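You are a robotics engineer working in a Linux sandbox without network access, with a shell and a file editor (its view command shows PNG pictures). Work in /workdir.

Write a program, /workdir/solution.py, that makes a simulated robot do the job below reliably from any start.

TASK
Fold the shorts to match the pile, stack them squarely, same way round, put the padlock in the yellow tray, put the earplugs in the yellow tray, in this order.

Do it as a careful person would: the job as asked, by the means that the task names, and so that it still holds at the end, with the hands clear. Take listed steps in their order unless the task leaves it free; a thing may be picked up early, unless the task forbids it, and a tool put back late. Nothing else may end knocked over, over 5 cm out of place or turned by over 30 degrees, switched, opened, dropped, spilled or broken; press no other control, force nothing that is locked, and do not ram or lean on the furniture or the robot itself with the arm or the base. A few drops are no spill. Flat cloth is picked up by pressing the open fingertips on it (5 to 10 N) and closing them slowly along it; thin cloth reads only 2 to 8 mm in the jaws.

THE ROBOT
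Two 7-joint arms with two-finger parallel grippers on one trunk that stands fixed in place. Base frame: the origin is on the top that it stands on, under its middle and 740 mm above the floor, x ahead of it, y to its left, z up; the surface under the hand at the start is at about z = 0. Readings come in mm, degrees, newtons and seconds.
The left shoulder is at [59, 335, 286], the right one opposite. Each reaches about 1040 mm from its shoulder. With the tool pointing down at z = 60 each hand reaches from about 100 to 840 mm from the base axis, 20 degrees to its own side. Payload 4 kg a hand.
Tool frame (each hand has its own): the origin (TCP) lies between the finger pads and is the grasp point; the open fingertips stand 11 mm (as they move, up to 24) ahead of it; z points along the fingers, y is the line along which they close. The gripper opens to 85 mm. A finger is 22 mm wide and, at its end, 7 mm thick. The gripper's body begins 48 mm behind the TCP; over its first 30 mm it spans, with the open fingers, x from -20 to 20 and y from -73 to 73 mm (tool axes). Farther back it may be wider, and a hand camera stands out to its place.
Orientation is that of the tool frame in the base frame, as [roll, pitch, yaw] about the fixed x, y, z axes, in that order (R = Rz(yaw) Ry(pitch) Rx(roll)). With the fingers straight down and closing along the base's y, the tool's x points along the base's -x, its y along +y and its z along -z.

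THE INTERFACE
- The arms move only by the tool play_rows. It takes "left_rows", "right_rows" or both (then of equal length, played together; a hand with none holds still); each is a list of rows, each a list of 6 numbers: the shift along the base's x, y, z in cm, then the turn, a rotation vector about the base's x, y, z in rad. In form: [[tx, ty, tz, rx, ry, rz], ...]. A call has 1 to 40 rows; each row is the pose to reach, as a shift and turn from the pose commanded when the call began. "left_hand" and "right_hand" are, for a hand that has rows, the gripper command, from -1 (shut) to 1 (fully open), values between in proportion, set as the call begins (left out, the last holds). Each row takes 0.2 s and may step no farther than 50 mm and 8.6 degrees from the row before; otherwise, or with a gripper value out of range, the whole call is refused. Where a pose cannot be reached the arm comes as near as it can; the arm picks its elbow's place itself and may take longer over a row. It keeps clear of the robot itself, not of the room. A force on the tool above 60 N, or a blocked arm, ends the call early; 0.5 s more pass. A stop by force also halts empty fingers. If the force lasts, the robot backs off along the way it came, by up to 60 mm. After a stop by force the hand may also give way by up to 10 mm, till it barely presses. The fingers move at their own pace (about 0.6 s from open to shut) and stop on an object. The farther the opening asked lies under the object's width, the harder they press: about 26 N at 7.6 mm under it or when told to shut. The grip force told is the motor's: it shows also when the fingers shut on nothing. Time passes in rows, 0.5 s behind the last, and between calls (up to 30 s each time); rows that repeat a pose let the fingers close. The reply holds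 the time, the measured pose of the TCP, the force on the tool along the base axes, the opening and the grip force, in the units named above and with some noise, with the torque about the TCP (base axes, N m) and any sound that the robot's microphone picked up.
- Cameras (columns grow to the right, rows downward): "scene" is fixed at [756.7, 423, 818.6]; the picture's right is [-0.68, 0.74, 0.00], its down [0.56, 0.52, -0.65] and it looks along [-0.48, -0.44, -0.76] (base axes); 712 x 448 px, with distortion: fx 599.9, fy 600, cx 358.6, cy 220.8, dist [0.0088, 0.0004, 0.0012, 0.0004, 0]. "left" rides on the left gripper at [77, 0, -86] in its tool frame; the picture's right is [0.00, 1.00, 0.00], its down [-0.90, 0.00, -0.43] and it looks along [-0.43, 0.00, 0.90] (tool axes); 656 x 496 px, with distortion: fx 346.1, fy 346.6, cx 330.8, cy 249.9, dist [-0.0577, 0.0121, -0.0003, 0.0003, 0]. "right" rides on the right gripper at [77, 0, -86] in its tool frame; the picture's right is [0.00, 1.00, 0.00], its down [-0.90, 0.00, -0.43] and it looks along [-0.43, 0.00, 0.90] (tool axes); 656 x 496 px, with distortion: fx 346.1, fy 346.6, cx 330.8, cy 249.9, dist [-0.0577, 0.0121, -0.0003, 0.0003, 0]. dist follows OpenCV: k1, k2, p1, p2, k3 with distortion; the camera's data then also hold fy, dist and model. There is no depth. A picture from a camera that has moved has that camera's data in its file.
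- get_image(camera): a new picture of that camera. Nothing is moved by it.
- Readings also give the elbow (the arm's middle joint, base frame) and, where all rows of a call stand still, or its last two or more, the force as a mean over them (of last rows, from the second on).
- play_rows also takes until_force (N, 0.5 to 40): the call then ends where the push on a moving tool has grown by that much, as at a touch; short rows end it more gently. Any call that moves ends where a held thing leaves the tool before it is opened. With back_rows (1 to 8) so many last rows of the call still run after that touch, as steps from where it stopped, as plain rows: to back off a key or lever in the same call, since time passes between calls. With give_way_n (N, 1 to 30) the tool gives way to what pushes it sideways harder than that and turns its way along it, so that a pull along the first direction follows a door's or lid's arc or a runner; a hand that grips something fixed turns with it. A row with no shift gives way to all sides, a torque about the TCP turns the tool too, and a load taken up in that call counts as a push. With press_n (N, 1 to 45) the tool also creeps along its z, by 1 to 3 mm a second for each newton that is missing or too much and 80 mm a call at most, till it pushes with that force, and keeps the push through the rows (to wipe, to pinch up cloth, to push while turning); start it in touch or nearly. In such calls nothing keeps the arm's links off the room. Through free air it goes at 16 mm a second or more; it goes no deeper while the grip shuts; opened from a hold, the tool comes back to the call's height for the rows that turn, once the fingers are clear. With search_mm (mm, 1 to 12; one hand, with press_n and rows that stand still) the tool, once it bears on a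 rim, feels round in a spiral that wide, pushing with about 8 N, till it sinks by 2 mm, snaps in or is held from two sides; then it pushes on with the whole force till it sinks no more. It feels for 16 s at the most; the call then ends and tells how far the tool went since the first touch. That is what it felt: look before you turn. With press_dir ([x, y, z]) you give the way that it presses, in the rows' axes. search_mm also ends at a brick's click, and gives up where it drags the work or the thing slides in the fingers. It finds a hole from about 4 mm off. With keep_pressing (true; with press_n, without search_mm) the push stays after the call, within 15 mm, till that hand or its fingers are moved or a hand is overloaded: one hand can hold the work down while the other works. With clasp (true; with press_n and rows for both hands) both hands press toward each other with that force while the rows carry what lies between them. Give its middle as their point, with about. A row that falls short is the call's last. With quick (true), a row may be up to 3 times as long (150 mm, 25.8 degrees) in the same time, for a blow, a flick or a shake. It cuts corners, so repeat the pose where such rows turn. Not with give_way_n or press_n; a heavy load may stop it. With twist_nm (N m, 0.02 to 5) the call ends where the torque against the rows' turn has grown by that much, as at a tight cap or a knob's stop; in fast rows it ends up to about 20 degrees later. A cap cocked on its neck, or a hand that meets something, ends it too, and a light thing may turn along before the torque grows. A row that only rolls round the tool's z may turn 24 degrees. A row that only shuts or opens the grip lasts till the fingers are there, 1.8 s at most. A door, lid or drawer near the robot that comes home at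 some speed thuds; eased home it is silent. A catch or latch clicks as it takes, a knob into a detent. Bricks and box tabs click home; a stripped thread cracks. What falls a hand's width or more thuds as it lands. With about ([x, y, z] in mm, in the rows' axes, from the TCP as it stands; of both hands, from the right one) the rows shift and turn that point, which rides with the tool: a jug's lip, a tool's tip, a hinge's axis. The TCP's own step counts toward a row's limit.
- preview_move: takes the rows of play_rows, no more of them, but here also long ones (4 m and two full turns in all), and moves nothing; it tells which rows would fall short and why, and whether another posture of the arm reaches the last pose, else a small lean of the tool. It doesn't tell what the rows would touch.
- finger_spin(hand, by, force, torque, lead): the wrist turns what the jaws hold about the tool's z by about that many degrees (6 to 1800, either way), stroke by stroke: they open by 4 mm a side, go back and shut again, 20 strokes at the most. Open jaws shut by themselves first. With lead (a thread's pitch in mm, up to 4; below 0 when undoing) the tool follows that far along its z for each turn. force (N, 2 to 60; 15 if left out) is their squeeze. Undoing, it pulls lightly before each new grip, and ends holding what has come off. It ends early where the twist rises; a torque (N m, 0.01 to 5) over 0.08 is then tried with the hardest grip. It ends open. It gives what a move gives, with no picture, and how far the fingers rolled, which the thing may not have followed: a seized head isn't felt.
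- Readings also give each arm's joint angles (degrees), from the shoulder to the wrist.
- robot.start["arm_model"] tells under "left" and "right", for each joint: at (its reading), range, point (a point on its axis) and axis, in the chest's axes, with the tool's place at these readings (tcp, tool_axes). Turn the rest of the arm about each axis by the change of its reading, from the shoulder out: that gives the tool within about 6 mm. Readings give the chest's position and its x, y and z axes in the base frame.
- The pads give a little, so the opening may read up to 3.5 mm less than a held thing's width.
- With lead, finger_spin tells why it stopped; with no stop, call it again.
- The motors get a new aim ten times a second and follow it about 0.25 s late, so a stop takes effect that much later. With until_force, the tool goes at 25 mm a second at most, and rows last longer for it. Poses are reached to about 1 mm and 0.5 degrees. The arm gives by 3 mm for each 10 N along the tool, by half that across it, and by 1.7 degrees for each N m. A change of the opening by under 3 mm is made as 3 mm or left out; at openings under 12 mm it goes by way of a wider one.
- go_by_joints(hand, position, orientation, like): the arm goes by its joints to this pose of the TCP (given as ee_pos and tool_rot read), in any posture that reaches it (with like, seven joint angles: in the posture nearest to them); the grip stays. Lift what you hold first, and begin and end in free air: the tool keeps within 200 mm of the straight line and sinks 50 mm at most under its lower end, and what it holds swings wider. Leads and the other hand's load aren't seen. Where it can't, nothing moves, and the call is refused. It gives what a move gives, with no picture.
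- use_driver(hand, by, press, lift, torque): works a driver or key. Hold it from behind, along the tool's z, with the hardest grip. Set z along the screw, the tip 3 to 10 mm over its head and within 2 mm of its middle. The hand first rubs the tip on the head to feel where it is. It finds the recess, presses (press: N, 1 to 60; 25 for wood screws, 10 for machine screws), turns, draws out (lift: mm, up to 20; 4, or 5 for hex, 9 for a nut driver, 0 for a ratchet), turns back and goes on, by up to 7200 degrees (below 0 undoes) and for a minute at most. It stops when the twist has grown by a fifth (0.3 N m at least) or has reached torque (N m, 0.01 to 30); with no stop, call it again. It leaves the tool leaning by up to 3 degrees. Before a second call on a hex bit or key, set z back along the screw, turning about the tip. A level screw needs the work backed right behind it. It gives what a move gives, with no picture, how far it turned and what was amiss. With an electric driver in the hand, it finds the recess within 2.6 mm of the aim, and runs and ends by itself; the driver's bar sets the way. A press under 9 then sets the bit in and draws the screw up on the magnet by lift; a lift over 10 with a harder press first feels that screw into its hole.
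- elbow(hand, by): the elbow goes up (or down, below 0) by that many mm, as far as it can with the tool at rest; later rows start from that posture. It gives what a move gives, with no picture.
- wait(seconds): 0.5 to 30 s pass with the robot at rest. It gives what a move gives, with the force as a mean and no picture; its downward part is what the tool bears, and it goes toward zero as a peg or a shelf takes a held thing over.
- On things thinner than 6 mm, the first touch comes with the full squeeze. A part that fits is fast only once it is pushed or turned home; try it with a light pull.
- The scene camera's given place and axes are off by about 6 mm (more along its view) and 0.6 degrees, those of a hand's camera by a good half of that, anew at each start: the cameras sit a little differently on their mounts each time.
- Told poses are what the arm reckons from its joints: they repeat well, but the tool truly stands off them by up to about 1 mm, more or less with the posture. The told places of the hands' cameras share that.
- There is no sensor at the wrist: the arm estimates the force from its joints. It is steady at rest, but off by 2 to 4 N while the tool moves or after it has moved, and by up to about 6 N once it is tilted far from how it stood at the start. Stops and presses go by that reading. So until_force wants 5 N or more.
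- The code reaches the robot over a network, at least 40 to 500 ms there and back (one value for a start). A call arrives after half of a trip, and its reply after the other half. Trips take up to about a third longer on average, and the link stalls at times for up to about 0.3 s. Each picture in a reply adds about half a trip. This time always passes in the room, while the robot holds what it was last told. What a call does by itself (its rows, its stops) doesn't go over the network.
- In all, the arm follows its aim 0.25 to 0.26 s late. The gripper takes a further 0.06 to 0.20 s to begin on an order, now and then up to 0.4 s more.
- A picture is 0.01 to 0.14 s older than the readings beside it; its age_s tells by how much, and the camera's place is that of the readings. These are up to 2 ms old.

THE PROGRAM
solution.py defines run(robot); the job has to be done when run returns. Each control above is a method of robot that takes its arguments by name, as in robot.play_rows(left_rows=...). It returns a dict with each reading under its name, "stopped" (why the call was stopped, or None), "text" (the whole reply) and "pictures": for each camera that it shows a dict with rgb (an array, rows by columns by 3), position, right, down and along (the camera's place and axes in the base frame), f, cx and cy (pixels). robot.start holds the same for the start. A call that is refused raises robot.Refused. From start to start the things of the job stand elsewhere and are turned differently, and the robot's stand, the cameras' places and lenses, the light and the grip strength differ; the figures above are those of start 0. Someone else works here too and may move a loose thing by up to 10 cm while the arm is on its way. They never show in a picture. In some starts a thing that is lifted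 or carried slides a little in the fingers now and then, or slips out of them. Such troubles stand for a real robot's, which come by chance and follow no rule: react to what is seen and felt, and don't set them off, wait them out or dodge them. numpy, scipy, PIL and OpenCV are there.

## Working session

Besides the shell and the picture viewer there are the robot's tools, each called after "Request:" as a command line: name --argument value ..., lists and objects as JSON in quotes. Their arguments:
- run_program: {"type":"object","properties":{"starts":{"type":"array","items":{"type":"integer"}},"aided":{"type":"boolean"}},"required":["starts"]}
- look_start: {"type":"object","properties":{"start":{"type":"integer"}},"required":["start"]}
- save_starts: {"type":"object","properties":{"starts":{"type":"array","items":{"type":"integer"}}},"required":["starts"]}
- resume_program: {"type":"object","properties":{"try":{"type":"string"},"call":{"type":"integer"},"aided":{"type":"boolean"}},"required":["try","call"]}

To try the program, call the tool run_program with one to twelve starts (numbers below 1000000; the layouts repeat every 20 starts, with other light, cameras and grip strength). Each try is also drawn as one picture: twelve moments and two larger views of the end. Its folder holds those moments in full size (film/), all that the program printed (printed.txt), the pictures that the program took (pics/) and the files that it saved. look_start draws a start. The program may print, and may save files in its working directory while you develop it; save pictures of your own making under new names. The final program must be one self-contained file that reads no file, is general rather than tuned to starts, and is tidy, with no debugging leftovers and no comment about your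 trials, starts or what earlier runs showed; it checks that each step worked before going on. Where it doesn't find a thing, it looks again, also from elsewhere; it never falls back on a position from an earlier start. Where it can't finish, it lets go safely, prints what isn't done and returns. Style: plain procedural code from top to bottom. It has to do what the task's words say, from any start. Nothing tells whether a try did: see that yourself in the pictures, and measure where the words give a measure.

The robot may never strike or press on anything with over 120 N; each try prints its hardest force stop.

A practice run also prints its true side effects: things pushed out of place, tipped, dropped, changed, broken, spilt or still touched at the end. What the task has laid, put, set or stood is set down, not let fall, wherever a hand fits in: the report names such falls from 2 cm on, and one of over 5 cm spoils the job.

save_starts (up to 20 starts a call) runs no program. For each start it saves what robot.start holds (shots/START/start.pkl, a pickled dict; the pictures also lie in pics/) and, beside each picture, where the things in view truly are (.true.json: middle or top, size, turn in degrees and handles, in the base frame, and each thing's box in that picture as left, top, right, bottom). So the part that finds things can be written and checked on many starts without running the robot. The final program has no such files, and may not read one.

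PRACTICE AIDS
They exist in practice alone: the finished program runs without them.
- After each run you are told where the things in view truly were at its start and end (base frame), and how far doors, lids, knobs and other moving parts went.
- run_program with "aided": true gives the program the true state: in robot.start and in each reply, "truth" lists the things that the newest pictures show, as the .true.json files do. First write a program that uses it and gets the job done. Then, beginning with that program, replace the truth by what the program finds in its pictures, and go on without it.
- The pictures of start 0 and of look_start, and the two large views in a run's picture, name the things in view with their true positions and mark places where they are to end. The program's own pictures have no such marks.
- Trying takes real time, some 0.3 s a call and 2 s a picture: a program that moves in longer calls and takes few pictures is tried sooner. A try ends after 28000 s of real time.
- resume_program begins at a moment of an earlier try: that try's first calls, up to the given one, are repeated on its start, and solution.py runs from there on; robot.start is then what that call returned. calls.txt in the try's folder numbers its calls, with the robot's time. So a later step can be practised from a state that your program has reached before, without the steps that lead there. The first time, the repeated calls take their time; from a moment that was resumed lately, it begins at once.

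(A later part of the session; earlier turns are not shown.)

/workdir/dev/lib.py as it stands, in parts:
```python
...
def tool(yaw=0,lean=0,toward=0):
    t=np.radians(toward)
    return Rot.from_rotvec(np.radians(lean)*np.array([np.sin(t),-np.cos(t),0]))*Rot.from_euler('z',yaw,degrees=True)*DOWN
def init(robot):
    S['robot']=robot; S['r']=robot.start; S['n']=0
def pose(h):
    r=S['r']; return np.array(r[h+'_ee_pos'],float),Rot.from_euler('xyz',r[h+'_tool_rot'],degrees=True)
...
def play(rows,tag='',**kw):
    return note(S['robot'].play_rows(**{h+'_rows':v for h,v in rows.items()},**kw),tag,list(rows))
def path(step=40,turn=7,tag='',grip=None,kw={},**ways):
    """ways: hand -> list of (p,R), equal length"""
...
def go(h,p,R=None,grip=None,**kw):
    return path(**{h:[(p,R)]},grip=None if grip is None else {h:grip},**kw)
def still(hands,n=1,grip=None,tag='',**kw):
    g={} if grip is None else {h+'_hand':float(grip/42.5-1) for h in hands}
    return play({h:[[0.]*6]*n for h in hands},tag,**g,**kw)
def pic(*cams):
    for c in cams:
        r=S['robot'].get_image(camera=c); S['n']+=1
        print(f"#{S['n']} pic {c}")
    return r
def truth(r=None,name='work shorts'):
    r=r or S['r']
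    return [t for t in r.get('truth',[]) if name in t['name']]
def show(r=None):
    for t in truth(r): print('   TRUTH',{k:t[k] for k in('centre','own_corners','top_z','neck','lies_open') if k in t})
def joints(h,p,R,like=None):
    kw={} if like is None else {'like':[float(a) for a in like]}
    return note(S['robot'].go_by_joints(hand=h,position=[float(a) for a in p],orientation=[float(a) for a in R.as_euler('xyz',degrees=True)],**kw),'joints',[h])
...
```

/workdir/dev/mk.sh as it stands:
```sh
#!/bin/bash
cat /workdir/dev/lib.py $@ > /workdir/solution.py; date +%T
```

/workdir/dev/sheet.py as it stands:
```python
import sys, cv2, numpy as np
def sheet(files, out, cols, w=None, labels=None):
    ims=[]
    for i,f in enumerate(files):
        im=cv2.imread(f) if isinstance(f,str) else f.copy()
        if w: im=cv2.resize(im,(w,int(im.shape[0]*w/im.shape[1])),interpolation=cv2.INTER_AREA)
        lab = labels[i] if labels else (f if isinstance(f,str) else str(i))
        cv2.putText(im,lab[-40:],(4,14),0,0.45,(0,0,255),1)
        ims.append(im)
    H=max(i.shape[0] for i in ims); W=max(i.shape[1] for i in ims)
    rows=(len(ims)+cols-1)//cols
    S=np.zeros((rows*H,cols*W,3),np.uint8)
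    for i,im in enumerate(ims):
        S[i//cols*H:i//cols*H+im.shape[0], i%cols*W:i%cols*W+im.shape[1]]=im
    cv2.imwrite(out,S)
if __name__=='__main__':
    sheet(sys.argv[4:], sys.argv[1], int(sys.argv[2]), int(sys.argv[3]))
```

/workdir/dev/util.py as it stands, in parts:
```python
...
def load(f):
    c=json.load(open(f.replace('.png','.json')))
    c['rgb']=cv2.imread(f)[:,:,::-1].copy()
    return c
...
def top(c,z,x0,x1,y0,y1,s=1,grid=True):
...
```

```bash
cd /workdir; d=$(ls -d runs/*|tail -1); python3 dev/sheet.py dev/s.jpg 4 490 $(ls $d/pics/*.png | grep -v /000_); cat $d/printed.txt
```

```text
#1 t3.6  r p[519.6, -119.4, 149.9] F[-0.1, 1.9, 0.7] o85.1 g0.0 j[18, 33, 13, 98, -41, 53, -72] e[282, -262, 637]
#2 t6.3  l p[569.7, 355.1, 59.6] F[0.7, 0.6, 1.1] o45.2 g0.0 j[-18, 46, -25, 91, 24, 48, 163] e[347, 428, 577]
#3 t8.8 touch l p[570.9, 354.8, 24.6] F[-0.6, -0.9, 3.5] o45.2 g0.3 j[-17, 50, -23, 92, 26, 44, 162] e[363, 428, 558] stopped in row 5 (left hand): the force on the tool changed by as much as was asked; the commanded pose now lies on the row's line, as far along as the tool got
#4 t10.1 press l p[570.9, 354.9, 24.2] F[-2.1, 0.5, 8.1] o45.2 g0.3 j[-17, 50, -23, 92, 26, 44, 162] e[363, 428, 558]
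#5 pic left
#6 t11.9 close l p[571.3, 353.2, 25.7] F[-2.3, -0.3, 7.2] o30.8 g2.0 j[-17, 50, -23, 92, 26, 43, 162] e[362, 428, 560]
#7 t13.4 close l p[570.9, 353.1, 26.5] F[0.6, -0.8, 6.3] o12.5 g4.9 j[-17, 49, -24, 92, 26, 43, 162] e[363, 428, 561]
#8 t19.2 close l p[571.1, 352.1, 26.6] F[-0.7, -1.0, 7.1] o5.3 g10.1 j[-17, 50, -24, 92, 26, 44, 162] e[364, 427, 561]
#9 pic left
#10 t20.7  l p[558.7, 346.8, 56.7] F[-0.3, 1.3, -0.4] o5.3 g10.2 j[-17, 46, -25, 94, 25, 46, 161] e[344, 423, 581]
#11 pic left
#12 t22.6  l p[520.1, 295.5, 159.8] F[0.0, 1.8, -1.1] o5.3 g10.0 j[-16, 33, -30, 96, 20, 57, 158] e[277, 397, 639]
#13 pic left
#14 pic right
#15 pic scene
   TRUTH {'centre': [370.0, 95.0, 15.0], 'own_corners': [[607.0, -222.0, 5.0], [559.0, 309.0, 92.0], [133.0, 295.0, 5.0], [136.0, -95.0, 10.0]], 'top_z': 151.0, 'neck': [136.0, 99.0, 2.0], 'lies_open': 0.92}
#16 t25.2  l p[570.3, 354.1, 29.1] F[-1.1, -0.8, 3.5] o5.3 g10.6 j[-17, 50, -24, 92, 26, 44, 162] e[361, 429, 561]
#17 t26.7  l p[570.0, 354.7, 27.8] F[1.0, -0.1, 0.8] o45.2 g0.2 j[-17, 50, -24, 92, 27, 44, 162] e[361, 429, 561]
#18 t28.1  l p[570.4, 356.0, 120.7] F[1.2, 0.6, 0.7] o45.2 g0.1 j[-20, 42, -29, 88, 23, 56, 165] e[318, 430, 601]
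#19 pic left
#20 pic scene
   TRUTH {'centre': [375.0, 99.0, 3.0], 'own_corners': [[607.0, -222.0, 5.0], [598.0, 341.0, 1.0], [135.0, 297.0, 5.0], [136.0, -95.0, 10.0]], 'top_z': 24.0, 'neck': [136.0, 100.0, 2.0], 'lies_open': 0.99}
#21 t31.7  l p[380.6, 234.3, 59.3] F[1.4, 1.5, 0.4] o60.0 g0.1 j[15, 29, -2, 126, 2, 25, 71] e[258, 281, 654]
#22 t34.3 touch l p[379.9, 234.4, 21.4] F[-0.8, 1.7, 2.7] o60.4 g0.2 j[15, 35, -2, 128, 3, 18, 70] e[294, 271, 631] stopped in row 5 (left hand): the force on the tool changed by as much as was asked; the commanded pose now lies on the row's line, as far along as the tool got
#23 t35.5 press l p[379.9, 234.4, 21.0] F[-1.2, 1.8, 6.8] o60.4 g1.4 j[15, 35, -2, 128, 3, 17, 70] e[294, 271, 631]
#24 pic left
#25 t37.6 close l p[380.1, 234.3, 25.1] F[0.3, -0.6, 6.0] o39.1 g2.3 j[15, 34, -2, 128, 3, 18, 70] e[290, 274, 632]
#26 t39.2 close l p[381.0, 234.0, 26.9] F[1.3, 0.7, 6.8] o20.1 g1.0 j[14, 34, -2, 128, 3, 18, 71] e[289, 277, 634]
#27 t45.1 close l p[381.5, 233.8, 27.2] F[2.3, 0.3, 6.3] o4.2 g9.8 j[15, 34, -2, 128, 3, 18, 70] e[289, 275, 635]
#28 pic left
#29 t46.7  l p[377.9, 235.5, 97.4] F[-0.2, 0.2, -1.2] o4.2 g9.7 j[13, 23, -4, 125, 3, 32, 71] e[222, 298, 673]
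#30 pic left
#31 pic right
#32 t49.4  l p[380.2, 235.9, 249.9] F[0.7, 1.0, -2.1] o4.2 g9.6 j[11, 8, -6, 110, 1, 63, 73] e[115, 325, 703]
#33 pic left
#34 pic right
#35 pic scene
   TRUTH {'centre': [377.0, 154.0, 70.0], 'own_corners': [[613.0, -88.0, 3.0], [441.0, 330.0, 1.0], [388.0, 315.0, 20.0], [158.0, 43.0, 15.0]], 'top_z': 247.0, 'neck': [245.0, 206.0, 2.0], 'lies_open': 0.5}
254.18367791175842
```

View /workdir/dev/s.jpg

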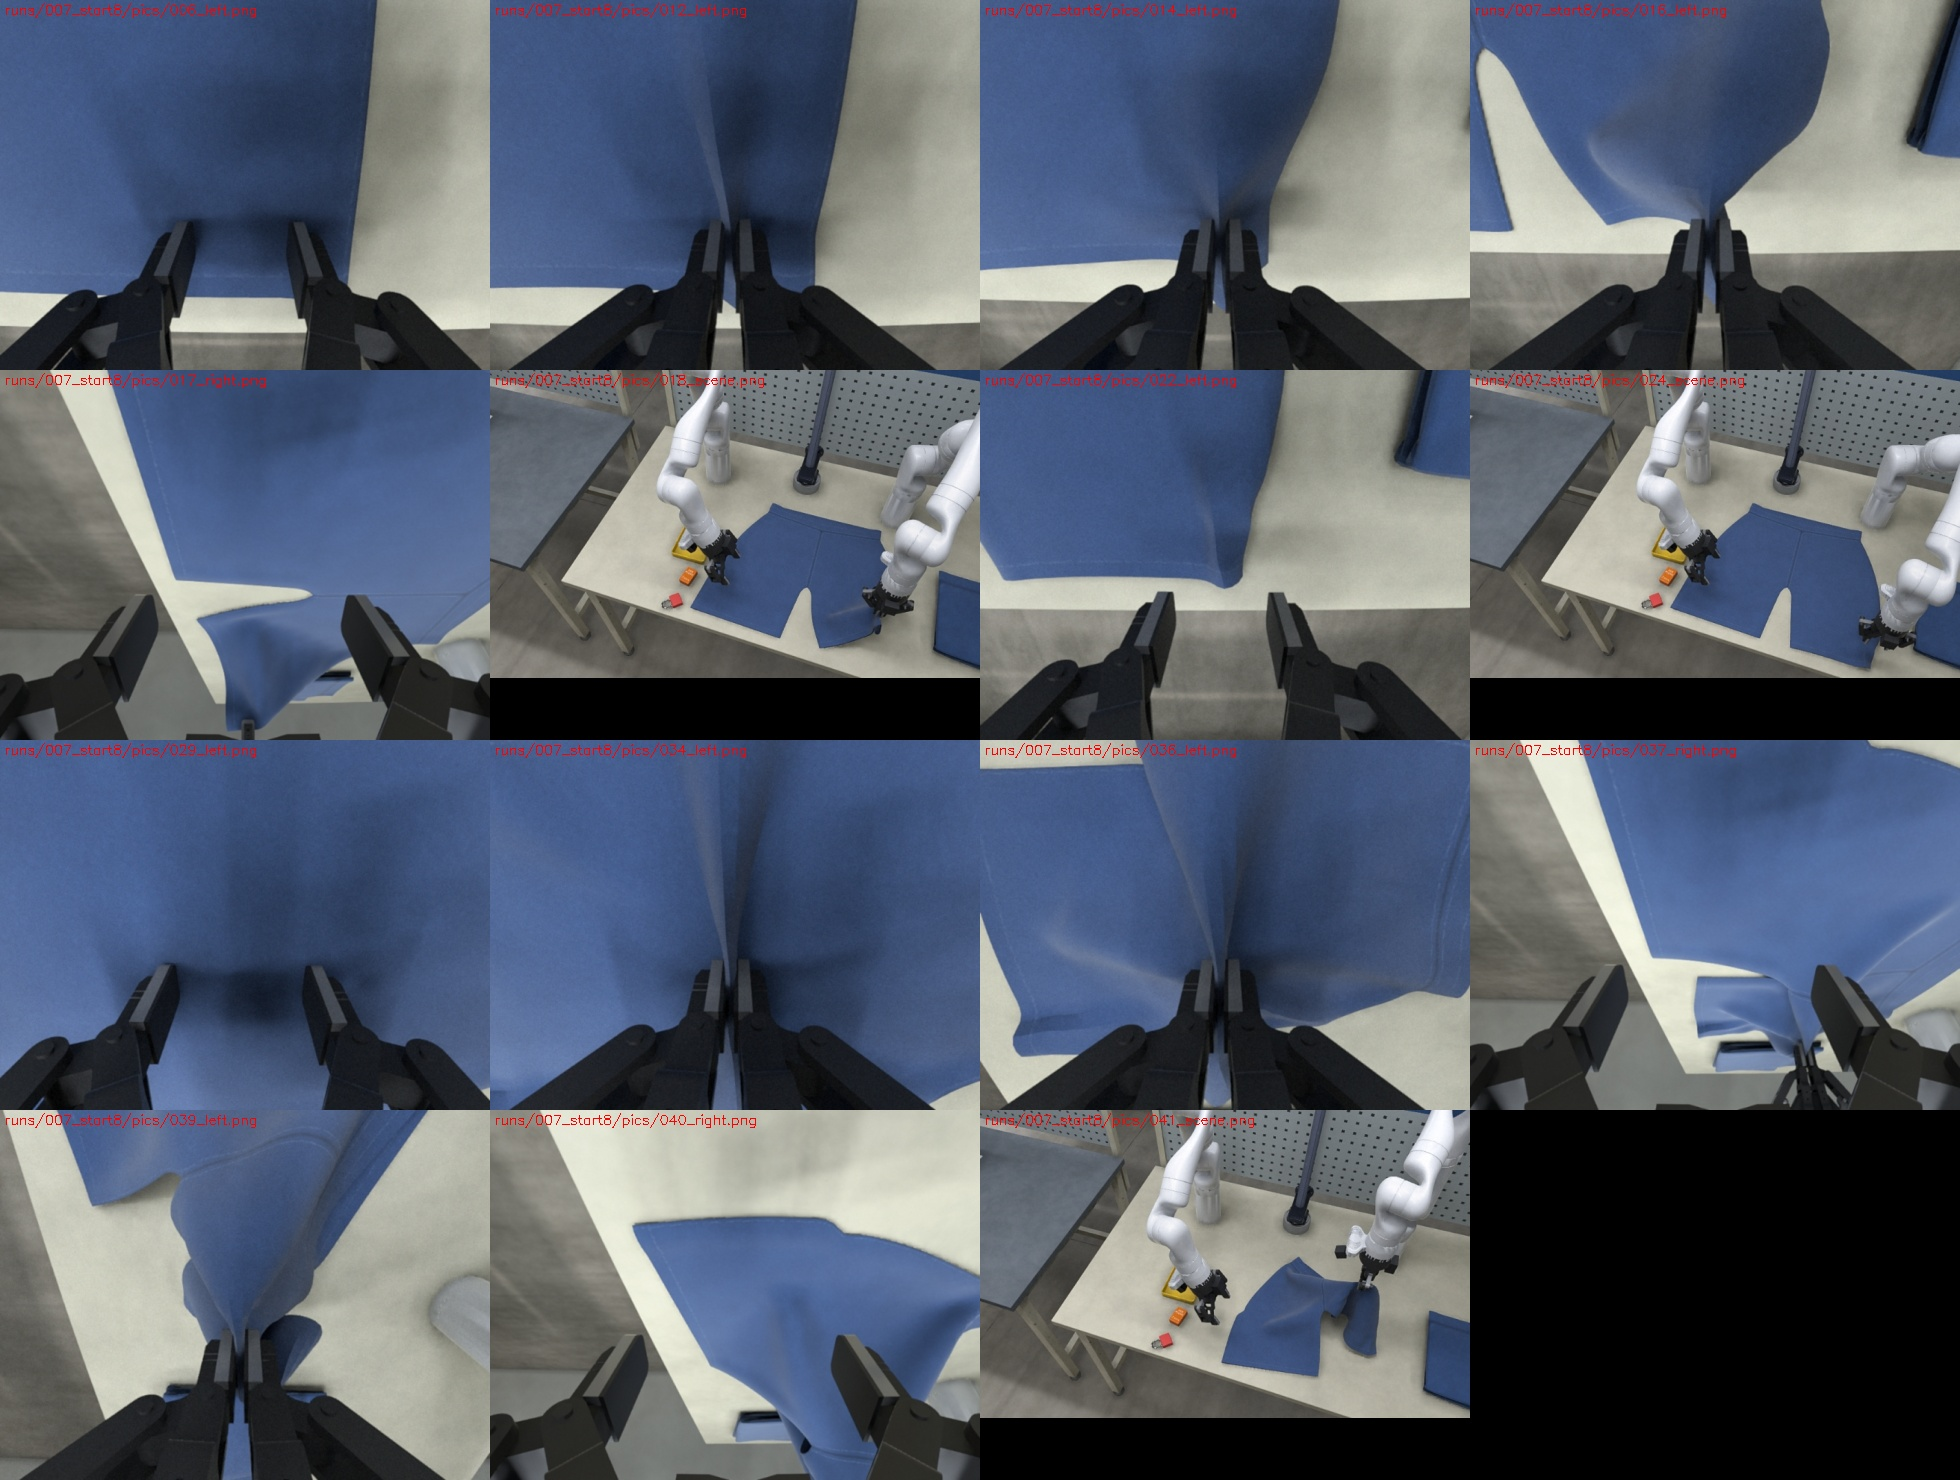

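```bash
cd /workdir/dev; cat > kin.py <<'E'
import numpy as np, pickle
from scipy.spatial.transform import Rotation as Rot
from lib import tool
st=pickle.load(open('/workdir/shots/0/start.pkl','rb'))
AM=st['arm_model']; CH=np.array([0,0,285.7])
def fk(h,q):
    m=AM[h]; R=np.eye(3); t=np.zeros(3); pts=[];ax=[]
    for i in range(7):
        p=R@np.array(m['point'][i])+t; a=R@np.array(m['axis'][i]); a/=np.linalg.norm(a)
        pts.append(p+CH); ax.append(a)
        Q=Rot.from_rotvec(a*np.radians(q[i]-m['at'][i])).as_matrix()
        R=Q@R; t=Q@(t-p)+p
    return R@np.array(m['tcp'])+t+CH, R@np.array(m['tool_axes']).T, np.array(pts), np.array(ax)
def ik(h,q,p,R,it=60):
    q=np.array(q,float); lim=np.array(AM[h]['range'])
    for _ in range(it):
        tp,tR,pts,ax=fk(h,q)
        e=np.r_[(np.array(p)-tp)/1000,0.3*(R*Rot.from_matrix(tR).inv()).as_rotvec()]
        if np.linalg.norm(e)<1e-4: break
        if np.linalg.norm(e)>.05: e*=.05/np.linalg.norm(e)
        J=np.vstack([np.cross(ax,(tp-pts)/1000).T,0.3*ax.T])
        dq=J.T@np.linalg.solve(J@J.T+1e-4*np.eye(6),e)
        qn=q+np.degrees(dq); bad=(qn<lim[:,0])|(qn>lim[:,1])
        if bad.any():
            J[:,bad]=0; dq=J.T@np.linalg.solve(J@J.T+1e-4*np.eye(6),e)
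        q=np.clip(q+np.degrees(dq),lim[:,0],lim[:,1])
    tp,tR,pts,ax=fk(h,q)
    return q,np.linalg.norm(tp-p)
def spheres(h,q):
    tp,R,pts,ax=fk(h,q); out=[]
    def seg(a,b,r,n=8): out.extend([[*(a+(b-a)*k/n),r] for k in range(n+1)])
    seg(np.r_[pts[0][:2],0],pts[1],48); seg(pts[1],pts[3],48,12); seg(pts[3],pts[5],46,12); seg(pts[5],tp-R[:,2]*75,44)
    seg(tp-R[:,2]*60-R[:,1]*40,tp-R[:,2]*60+R[:,1]*40,22,4); seg(tp-R[:,2]*40,tp+R[:,2]*12,15,4)
    seg(tp+R@[77,-20,-100],tp+R@[77,20,-100],25,2)
    return np.array(out)
def clear(ql,qr):
    a,b=spheres('left',ql),spheres('right',qr)
    return (np.linalg.norm(a[:,None,:3]-b[None,:,:3],axis=2)-a[:,None,3]-b[None,:,3]).min()
def like(h,p,R):
    s=np.array([60,330 if h=='left' else -330]); w=np.array(p)-310*R.as_matrix()[:,2]
    az=np.degrees(np.arctan2(w[1]-s[1],w[0]-s[0]))
    x=R.as_matrix()[:,0]; yaw=np.degrees(np.arctan2(x[1],x[0]))
    rel=(yaw-az+180)%360-180
    return [-az,30,0,90,0,60,-rel] if h=='left' else [az,30,0,90,0,60,rel]
def follow(h,q,poses):
    out=[]
    for p,R in poses:
        q,e=ik(h,q,p,R); out.append((q,e))
    return out
if __name__=='__main__':
    np.set_printoptions(precision=0,suppress=True)
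    q=[36.4,30.4,-2.9,78.5,1.6,71.1,140.5]; print(fk('left',q)[0])
    p0=np.array([459.6,14.4,237.8]);p1=np.array([569.7,355.1,59.6])
    print(follow('left',q,[(p0+(p1-p0)*k/10,tool()) for k in range(11)])[-1],'real [-18, 46, -25, 91, 24, 48, 163]')
    for h in('left','right'):
        for yaw in (90,180,270):
            p=[450,100,100];print(h,yaw,np.array(like(h,p,tool(yaw))),ik(h,like(h,p,tool(yaw)),p,tool(yaw)))
    for yc in (95,195,295):
        print('yc',yc)
        N=12; L=[];Rr=[]
        for k in range(N+1):
            s=k/N; a=np.pi*s
            L.append(([590,yc-305*np.cos(a),25+250*np.sin(a)],tool(180,15*(1-s) if yc<150 else 0,-45)))
            d=np.array([-.35,.55*s*(yc-0)/295,0]); lean=np.degrees(np.arcsin(np.linalg.norm(d)))
            Rr.append(([152+25*np.sin(a),yc-187*np.cos(a),25+150*np.sin(a)],tool(180,lean,np.degrees(np.arctan2(d[1],d[0])))))
        ql=follow('left',like('left',*L[0]),L); qr=follow('right',like('right',*Rr[0]),Rr)
        for (a,ea),(b,eb) in list(zip(ql,qr))[::2]: print(a,round(ea),b,round(eb),round(clear(a,b)),fk('right',b)[2][3])
E
python3 kin.py
```

```text
[460.  14. 238.]
(array([-10.,  44., -11.,  92.,  11.,  45., 174.]), np.float64(0.005834451745066704)) real [-18, 46, -25, 91, 24, 48, 163]
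left 90 [31. 30.  0. 90.  0. 60. 59.] (array([ 30.,  34.,  -0., 102.,   0.,  44.,  60.]), np.float64(0.007226436658158756))
left 180 [ 31.  30.   0.  90.   0.  60. -31.] (array([ 30.,  34.,  -0., 102.,   0.,  44., -30.]), np.float64(0.007230638951181799))
left 270 [  31.   30.    0.   90.    0.   60. -121.] (array([  30.,   34.,   -0.,  102.,    0.,   44., -120.]), np.float64(0.0072374632176243885))
right 90 [  48.   30.    0.   90.    0.   60. -138.] (array([  48.,   47.,    0.,   73.,   -0.,   59., -137.]), np.float64(0.005299779658366685))
right 180 [ 48.  30.   0.  90.   0.  60. -48.] (array([ 48.,  47.,   0.,  73.,  -0.,  59., -47.]), np.float64(0.005308058024189046))
right 270 [48. 30.  0. 90.  0. 60. 42.] (array([48., 47.,  0., 73., -0., 59., 43.]), np.float64(0.005308000052421422))
yc 95
[ 46.  67.   1.  46.  -1.  52. -45.] 0 [ 39.  38. -14. 132. -18.  25. -35.] 0 79 [ 262. -172.  619.]
[ 43.  57.   0.  44.  -1.  66. -43.] 0 [ 39.  26. -14. 126. -17.  41. -38.] 0 95 [ 207. -216.  663.]
[ 35.  44.  -1.  54.  -1.  72. -35.] 0 [ 44.  24. -14. 113. -17.  53. -46.] 0 114 [ 187. -214.  670.]
[ 21.  34.  -2.  66.  -2.  73. -22.] 0 [ 51.  30. -14.  97. -16.  59. -54.] 0 134 [ 197. -170.  650.]
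[ 7. 31. -1. 77. -3. 68. -6.] 0 [ 57.  40. -13.  83. -15.  60. -60.] 0 106 [ 210. -105.  608.]
[-4. 37.  0. 84. -3. 57.  6.] 0 [ 62.  50. -13.  74. -15.  56. -62.] 0 62 [217. -48. 556.]
[-7. 49.  1. 87. -2. 44.  9.] 0 [ 63.  58. -13.  73. -16.  48. -60.] 0 37 [224. -13. 509.]
yc 195
[ 40.  69.   1.  41.  -1.  71. -39.] 0 [ 50.  42. -13. 117. -17.  34. -46.] 0 62 [ 243. -120.  601.]
[ 37.  57.   1.  43.  -1.  80. -37.] 0 [ 48.  33. -14. 112. -17.  44. -47.] 0 74 [ 215. -165.  641.]
[ 29.  44.   0.  53.  -0.  83. -28.] 0 [ 51.  32. -14. 100. -18.  54. -52.] 0 89 [ 203. -163.  645.]
[ 15.  34.   1.  65.  -0.  81. -14.] 0 [ 56.  38. -14.  84. -18.  58. -58.] 0 88 [ 208. -121.  619.]
[-1. 33.  2. 73. -1. 74.  3.] 0 [ 61.  48. -13.  70. -17.  58. -61.] 0 54 [214. -62. 571.]
[-13.  40.   2.  79.  -2.  62.  15.] 0 [ 65.  57. -13.  60. -18.  54. -61.] 0 40 [217. -13. 514.]
[-17.  51.   2.  82.  -2.  47.  20.] 0 [ 65.  65. -15.  62. -20.  42. -57.] 0 30 [227.  11. 468.]
yc 295
[ 33.  59.   1.  62.  -1.  58. -32.] 0 [ 58.  47. -11.  99. -15.  44. -54.] 0 50 [228. -71. 571.]
[ 30.  48.   0.  62.  -0.  70. -29.] 0 [ 55.  40. -13.  96. -17.  49. -54.] 0 62 [ 217. -112.  609.]
[ 20.  37.   0.  65.  -0.  77. -19.] 0 [ 57.  40. -14.  85. -18.  56. -57.] 0 68 [ 211. -109.  610.]
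[ 4. 32.  1. 69. -1. 79. -3.] 0 [ 61.  46. -13.  69. -18.  59. -61.] 0 56 [213. -69. 578.]
[-11.  35.   3.  70.  -2.  75.  14.] 0 [ 65.  56. -13.  53. -19.  58. -62.] 0 42 [215. -16. 519.]
[-22.  44.   3.  71.  -2.  66.  25.] 0 [ 67.  67. -14.  44. -20.  52. -61.] 0 41 [215.  23. 454.]
[-26.  55.   3.  72.  -3.  53.  29.] 0 [ 66.  74. -19.  48. -23.  37. -52.] 0 67 [229.  36. 407.]
```

```bash
cd /workdir/dev; python3 - <<'E'
from util import *
from sheet import sheet
a=top(load('../runs/004_start8/pics/014_left.png'),5,80,660,-280,460,1.3)
b=cv2.imread('../runs/007_start8/pics/040_right.png')
c=cv2.imread('../runs/007_start8/pics/017_right.png')
S=np.zeros((992,962+656,3),np.uint8); S[:a.shape[0],:a.shape[1]]=a; S[:496,962:]=b; S[496:,962:]=c
cv2.imwrite('s.jpg',S)
E
```

```text
(no output)
```

View /workdir/dev/s.jpg

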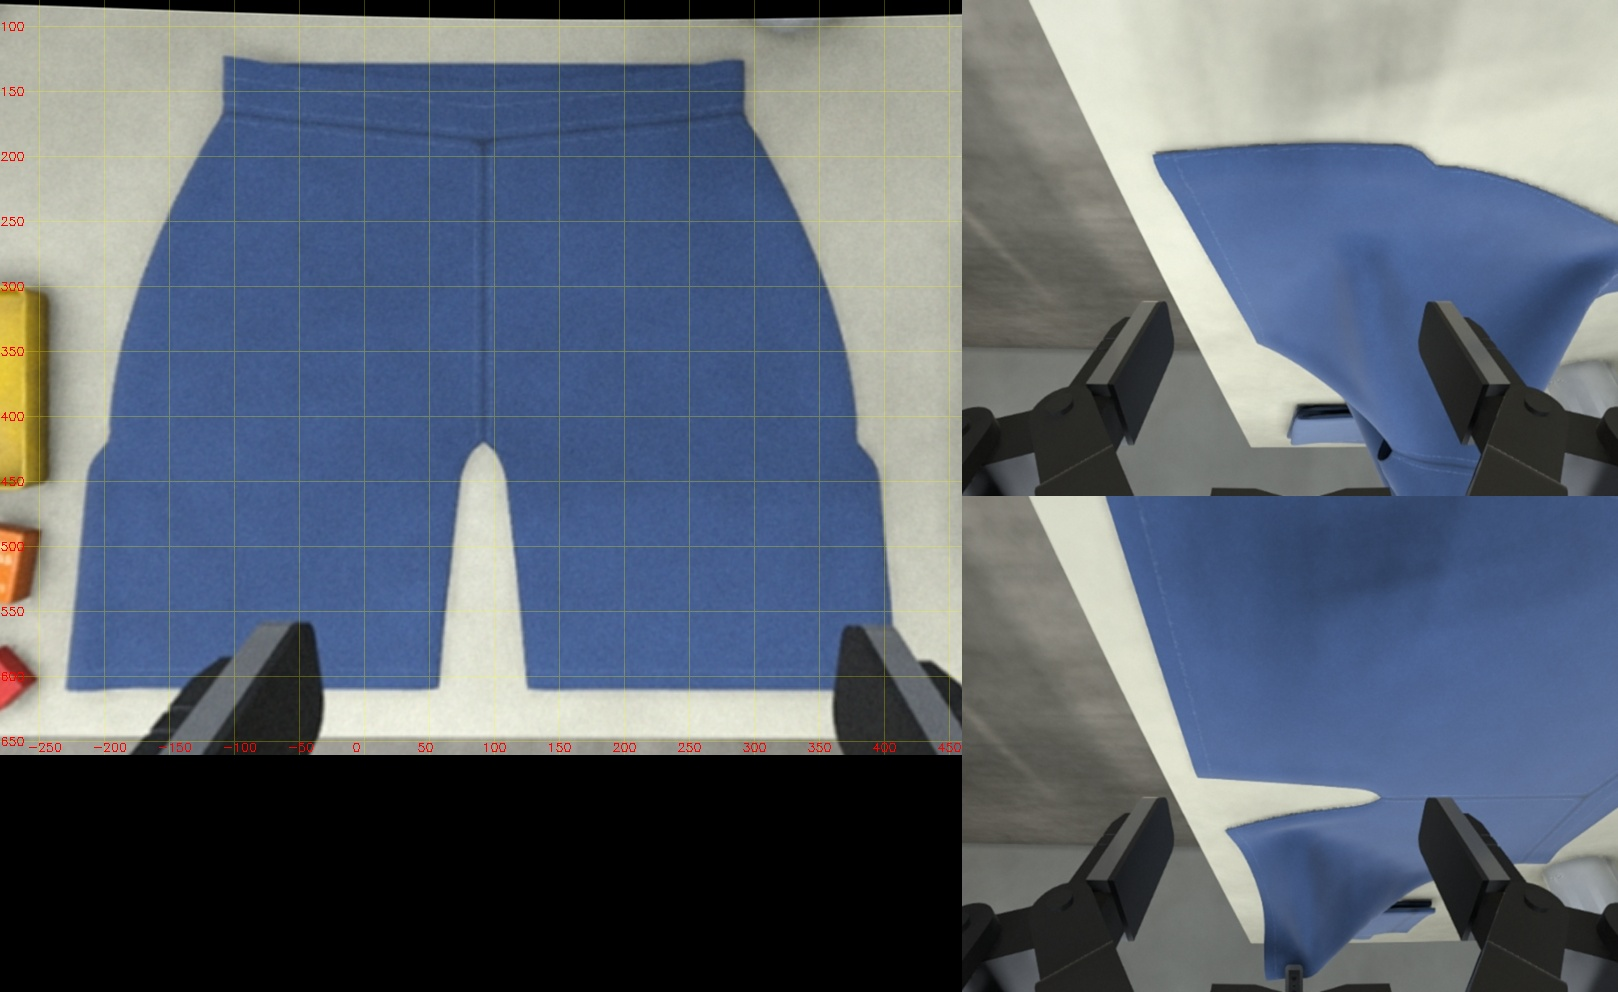

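```bash
cd /workdir; python3 - <<'E' >> dev/lib.py
import json,glob
tab=[]
for i in range(20):
    th={}
    for f in glob.glob(f'shots/{i}/pics/*.true.json'):
        for t in json.load(open(f))['things']: th[t['name']]=t
    tab.append([int(v) for v in th['padlock']['centre'][:2]])
print('PADS=np.array(',tab,')')
E
cat >> dev/lib.py <<'E'
def layout():
    c=truth(name='padlock')[0]['centre'][:2]
    return int(np.argmin(np.linalg.norm(PADS-c,axis=1)))
def like(h,p,R):
    s=np.array([60,330 if h=='left' else -330]); w=np.array(p)-310*R.as_matrix()[:,2]
    az=np.degrees(np.arctan2(w[1]-s[1],w[0]-s[0]))
    x=R.as_matrix()[:,0]; yaw=np.degrees(np.arctan2(x[1],x[0]))
    rel=(yaw-az+180)%360-180
    return [-az,30,0,90,0,60,-rel] if h=='left' else [az,30,0,90,0,60,rel]
def jgo(h,p,R): return joints(h,p,R,like(h,p,R))
def leaning(yaw,dx=0,dy=0):
    return tool(yaw,np.degrees(np.arcsin(np.hypot(dx,dy))),np.degrees(np.arctan2(dy,dx)))
def tip(p,R): return (np.array(p,float)-23*R.apply([0,0,1]),R)
def tipof(h):
    p,R=pose(h); return p+23*R.apply([0,0,1])
DN=[0,0,-1]
E
cat > dev/e2.py <<'E'
def run(robot):
    init(robot); t0=time.time()
    yc=truth()[0]['centre'][1]; lay=layout()
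    op,inset,lean0,shift={7:(36,6,0,1),12:(36,-4,0,0),19:(28,5,-.3,0),8:(36,6,0,0)}[lay]
    b=op+inset; H=['left','right']
    W={'left':315,'right':197}; X={'left':590,'right':152}
    R0={'left':leaning(180,*((.18,-.18) if yc<150 else (0,0))),'right':leaning(180,lean0,0)}
    R0['left']=leaning(180,.25 if yc<150 else 0,0)
    y0={h:yc-W[h]+inset+op/2 for h in H}
    for h in ('right','left'): jgo(h,*tip([X[h],y0[h],130],R0[h]))
    path(**{h:[tip([X[h],y0[h],12],R0[h])] for h in H},grip={h:op for h in H},step=30)
    still(H,3,press_n=7,press_dir=DN,tag='press'); pic(*H)
    if shift:
        for o in (27,18,9):
            play({h:[[0,.45,0,0,0,0]]*2 for h in H},'close',press_n=7,press_dir=DN,left_hand=o/42.5-1,right_hand=o/42.5-1)
    still(H,2,grip=0,press_n=7,press_dir=DN,tag='close'); show(pic(*H))
    R1={'left':leaning(180,0,0),'right':leaning(180,-.35,.55*yc/295)}
    L={h:W[h]-b for h in H}; ys={h:tipof(h)[1] for h in H}
    def at(h,s):
        # s from -1 to 1
        u=s*L['left']; u=np.clip(u,-L[h],L[h]); f=(u/L[h]+1)/2
        z=6+(L[h]-abs(u))*.5+.5*np.sqrt(L[h]**2-u*u)*.93
        R=Slerp([0,1],Rot.concatenate([R0[h],R1[h]]))(f)
        x=X[h]+(15*np.sin(np.pi*f) if h=='right' else -5*np.sin(np.pi*f))
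        return tip([x,yc+u,z+6*f],R)
    path(**{h:[at(h,s) for s in np.linspace(-.95,0,14)] for h in H},step=25); show(pic(*H,'scene'))
    path(**{h:[at(h,s) for s in np.linspace(0.05,1,16)] for h in H},step=25); show(pic(*H,'scene'))
    still(H,2,grip=op+10)
    path(**{h:[(pose(h)[0]-60*pose(h)[1].apply([0,0,1]),None)] for h in H},step=15); pic(*H)
    go('right',[300,-100,250],tool(180),grip=85)
    go('left',[330,yc+130,350],tool(180,20,0),grip=85)
    show(pic('left','scene'))
    print(time.time()-t0)
E
dev/mk.sh dev/e2.py
```

```text
18:34:00
```

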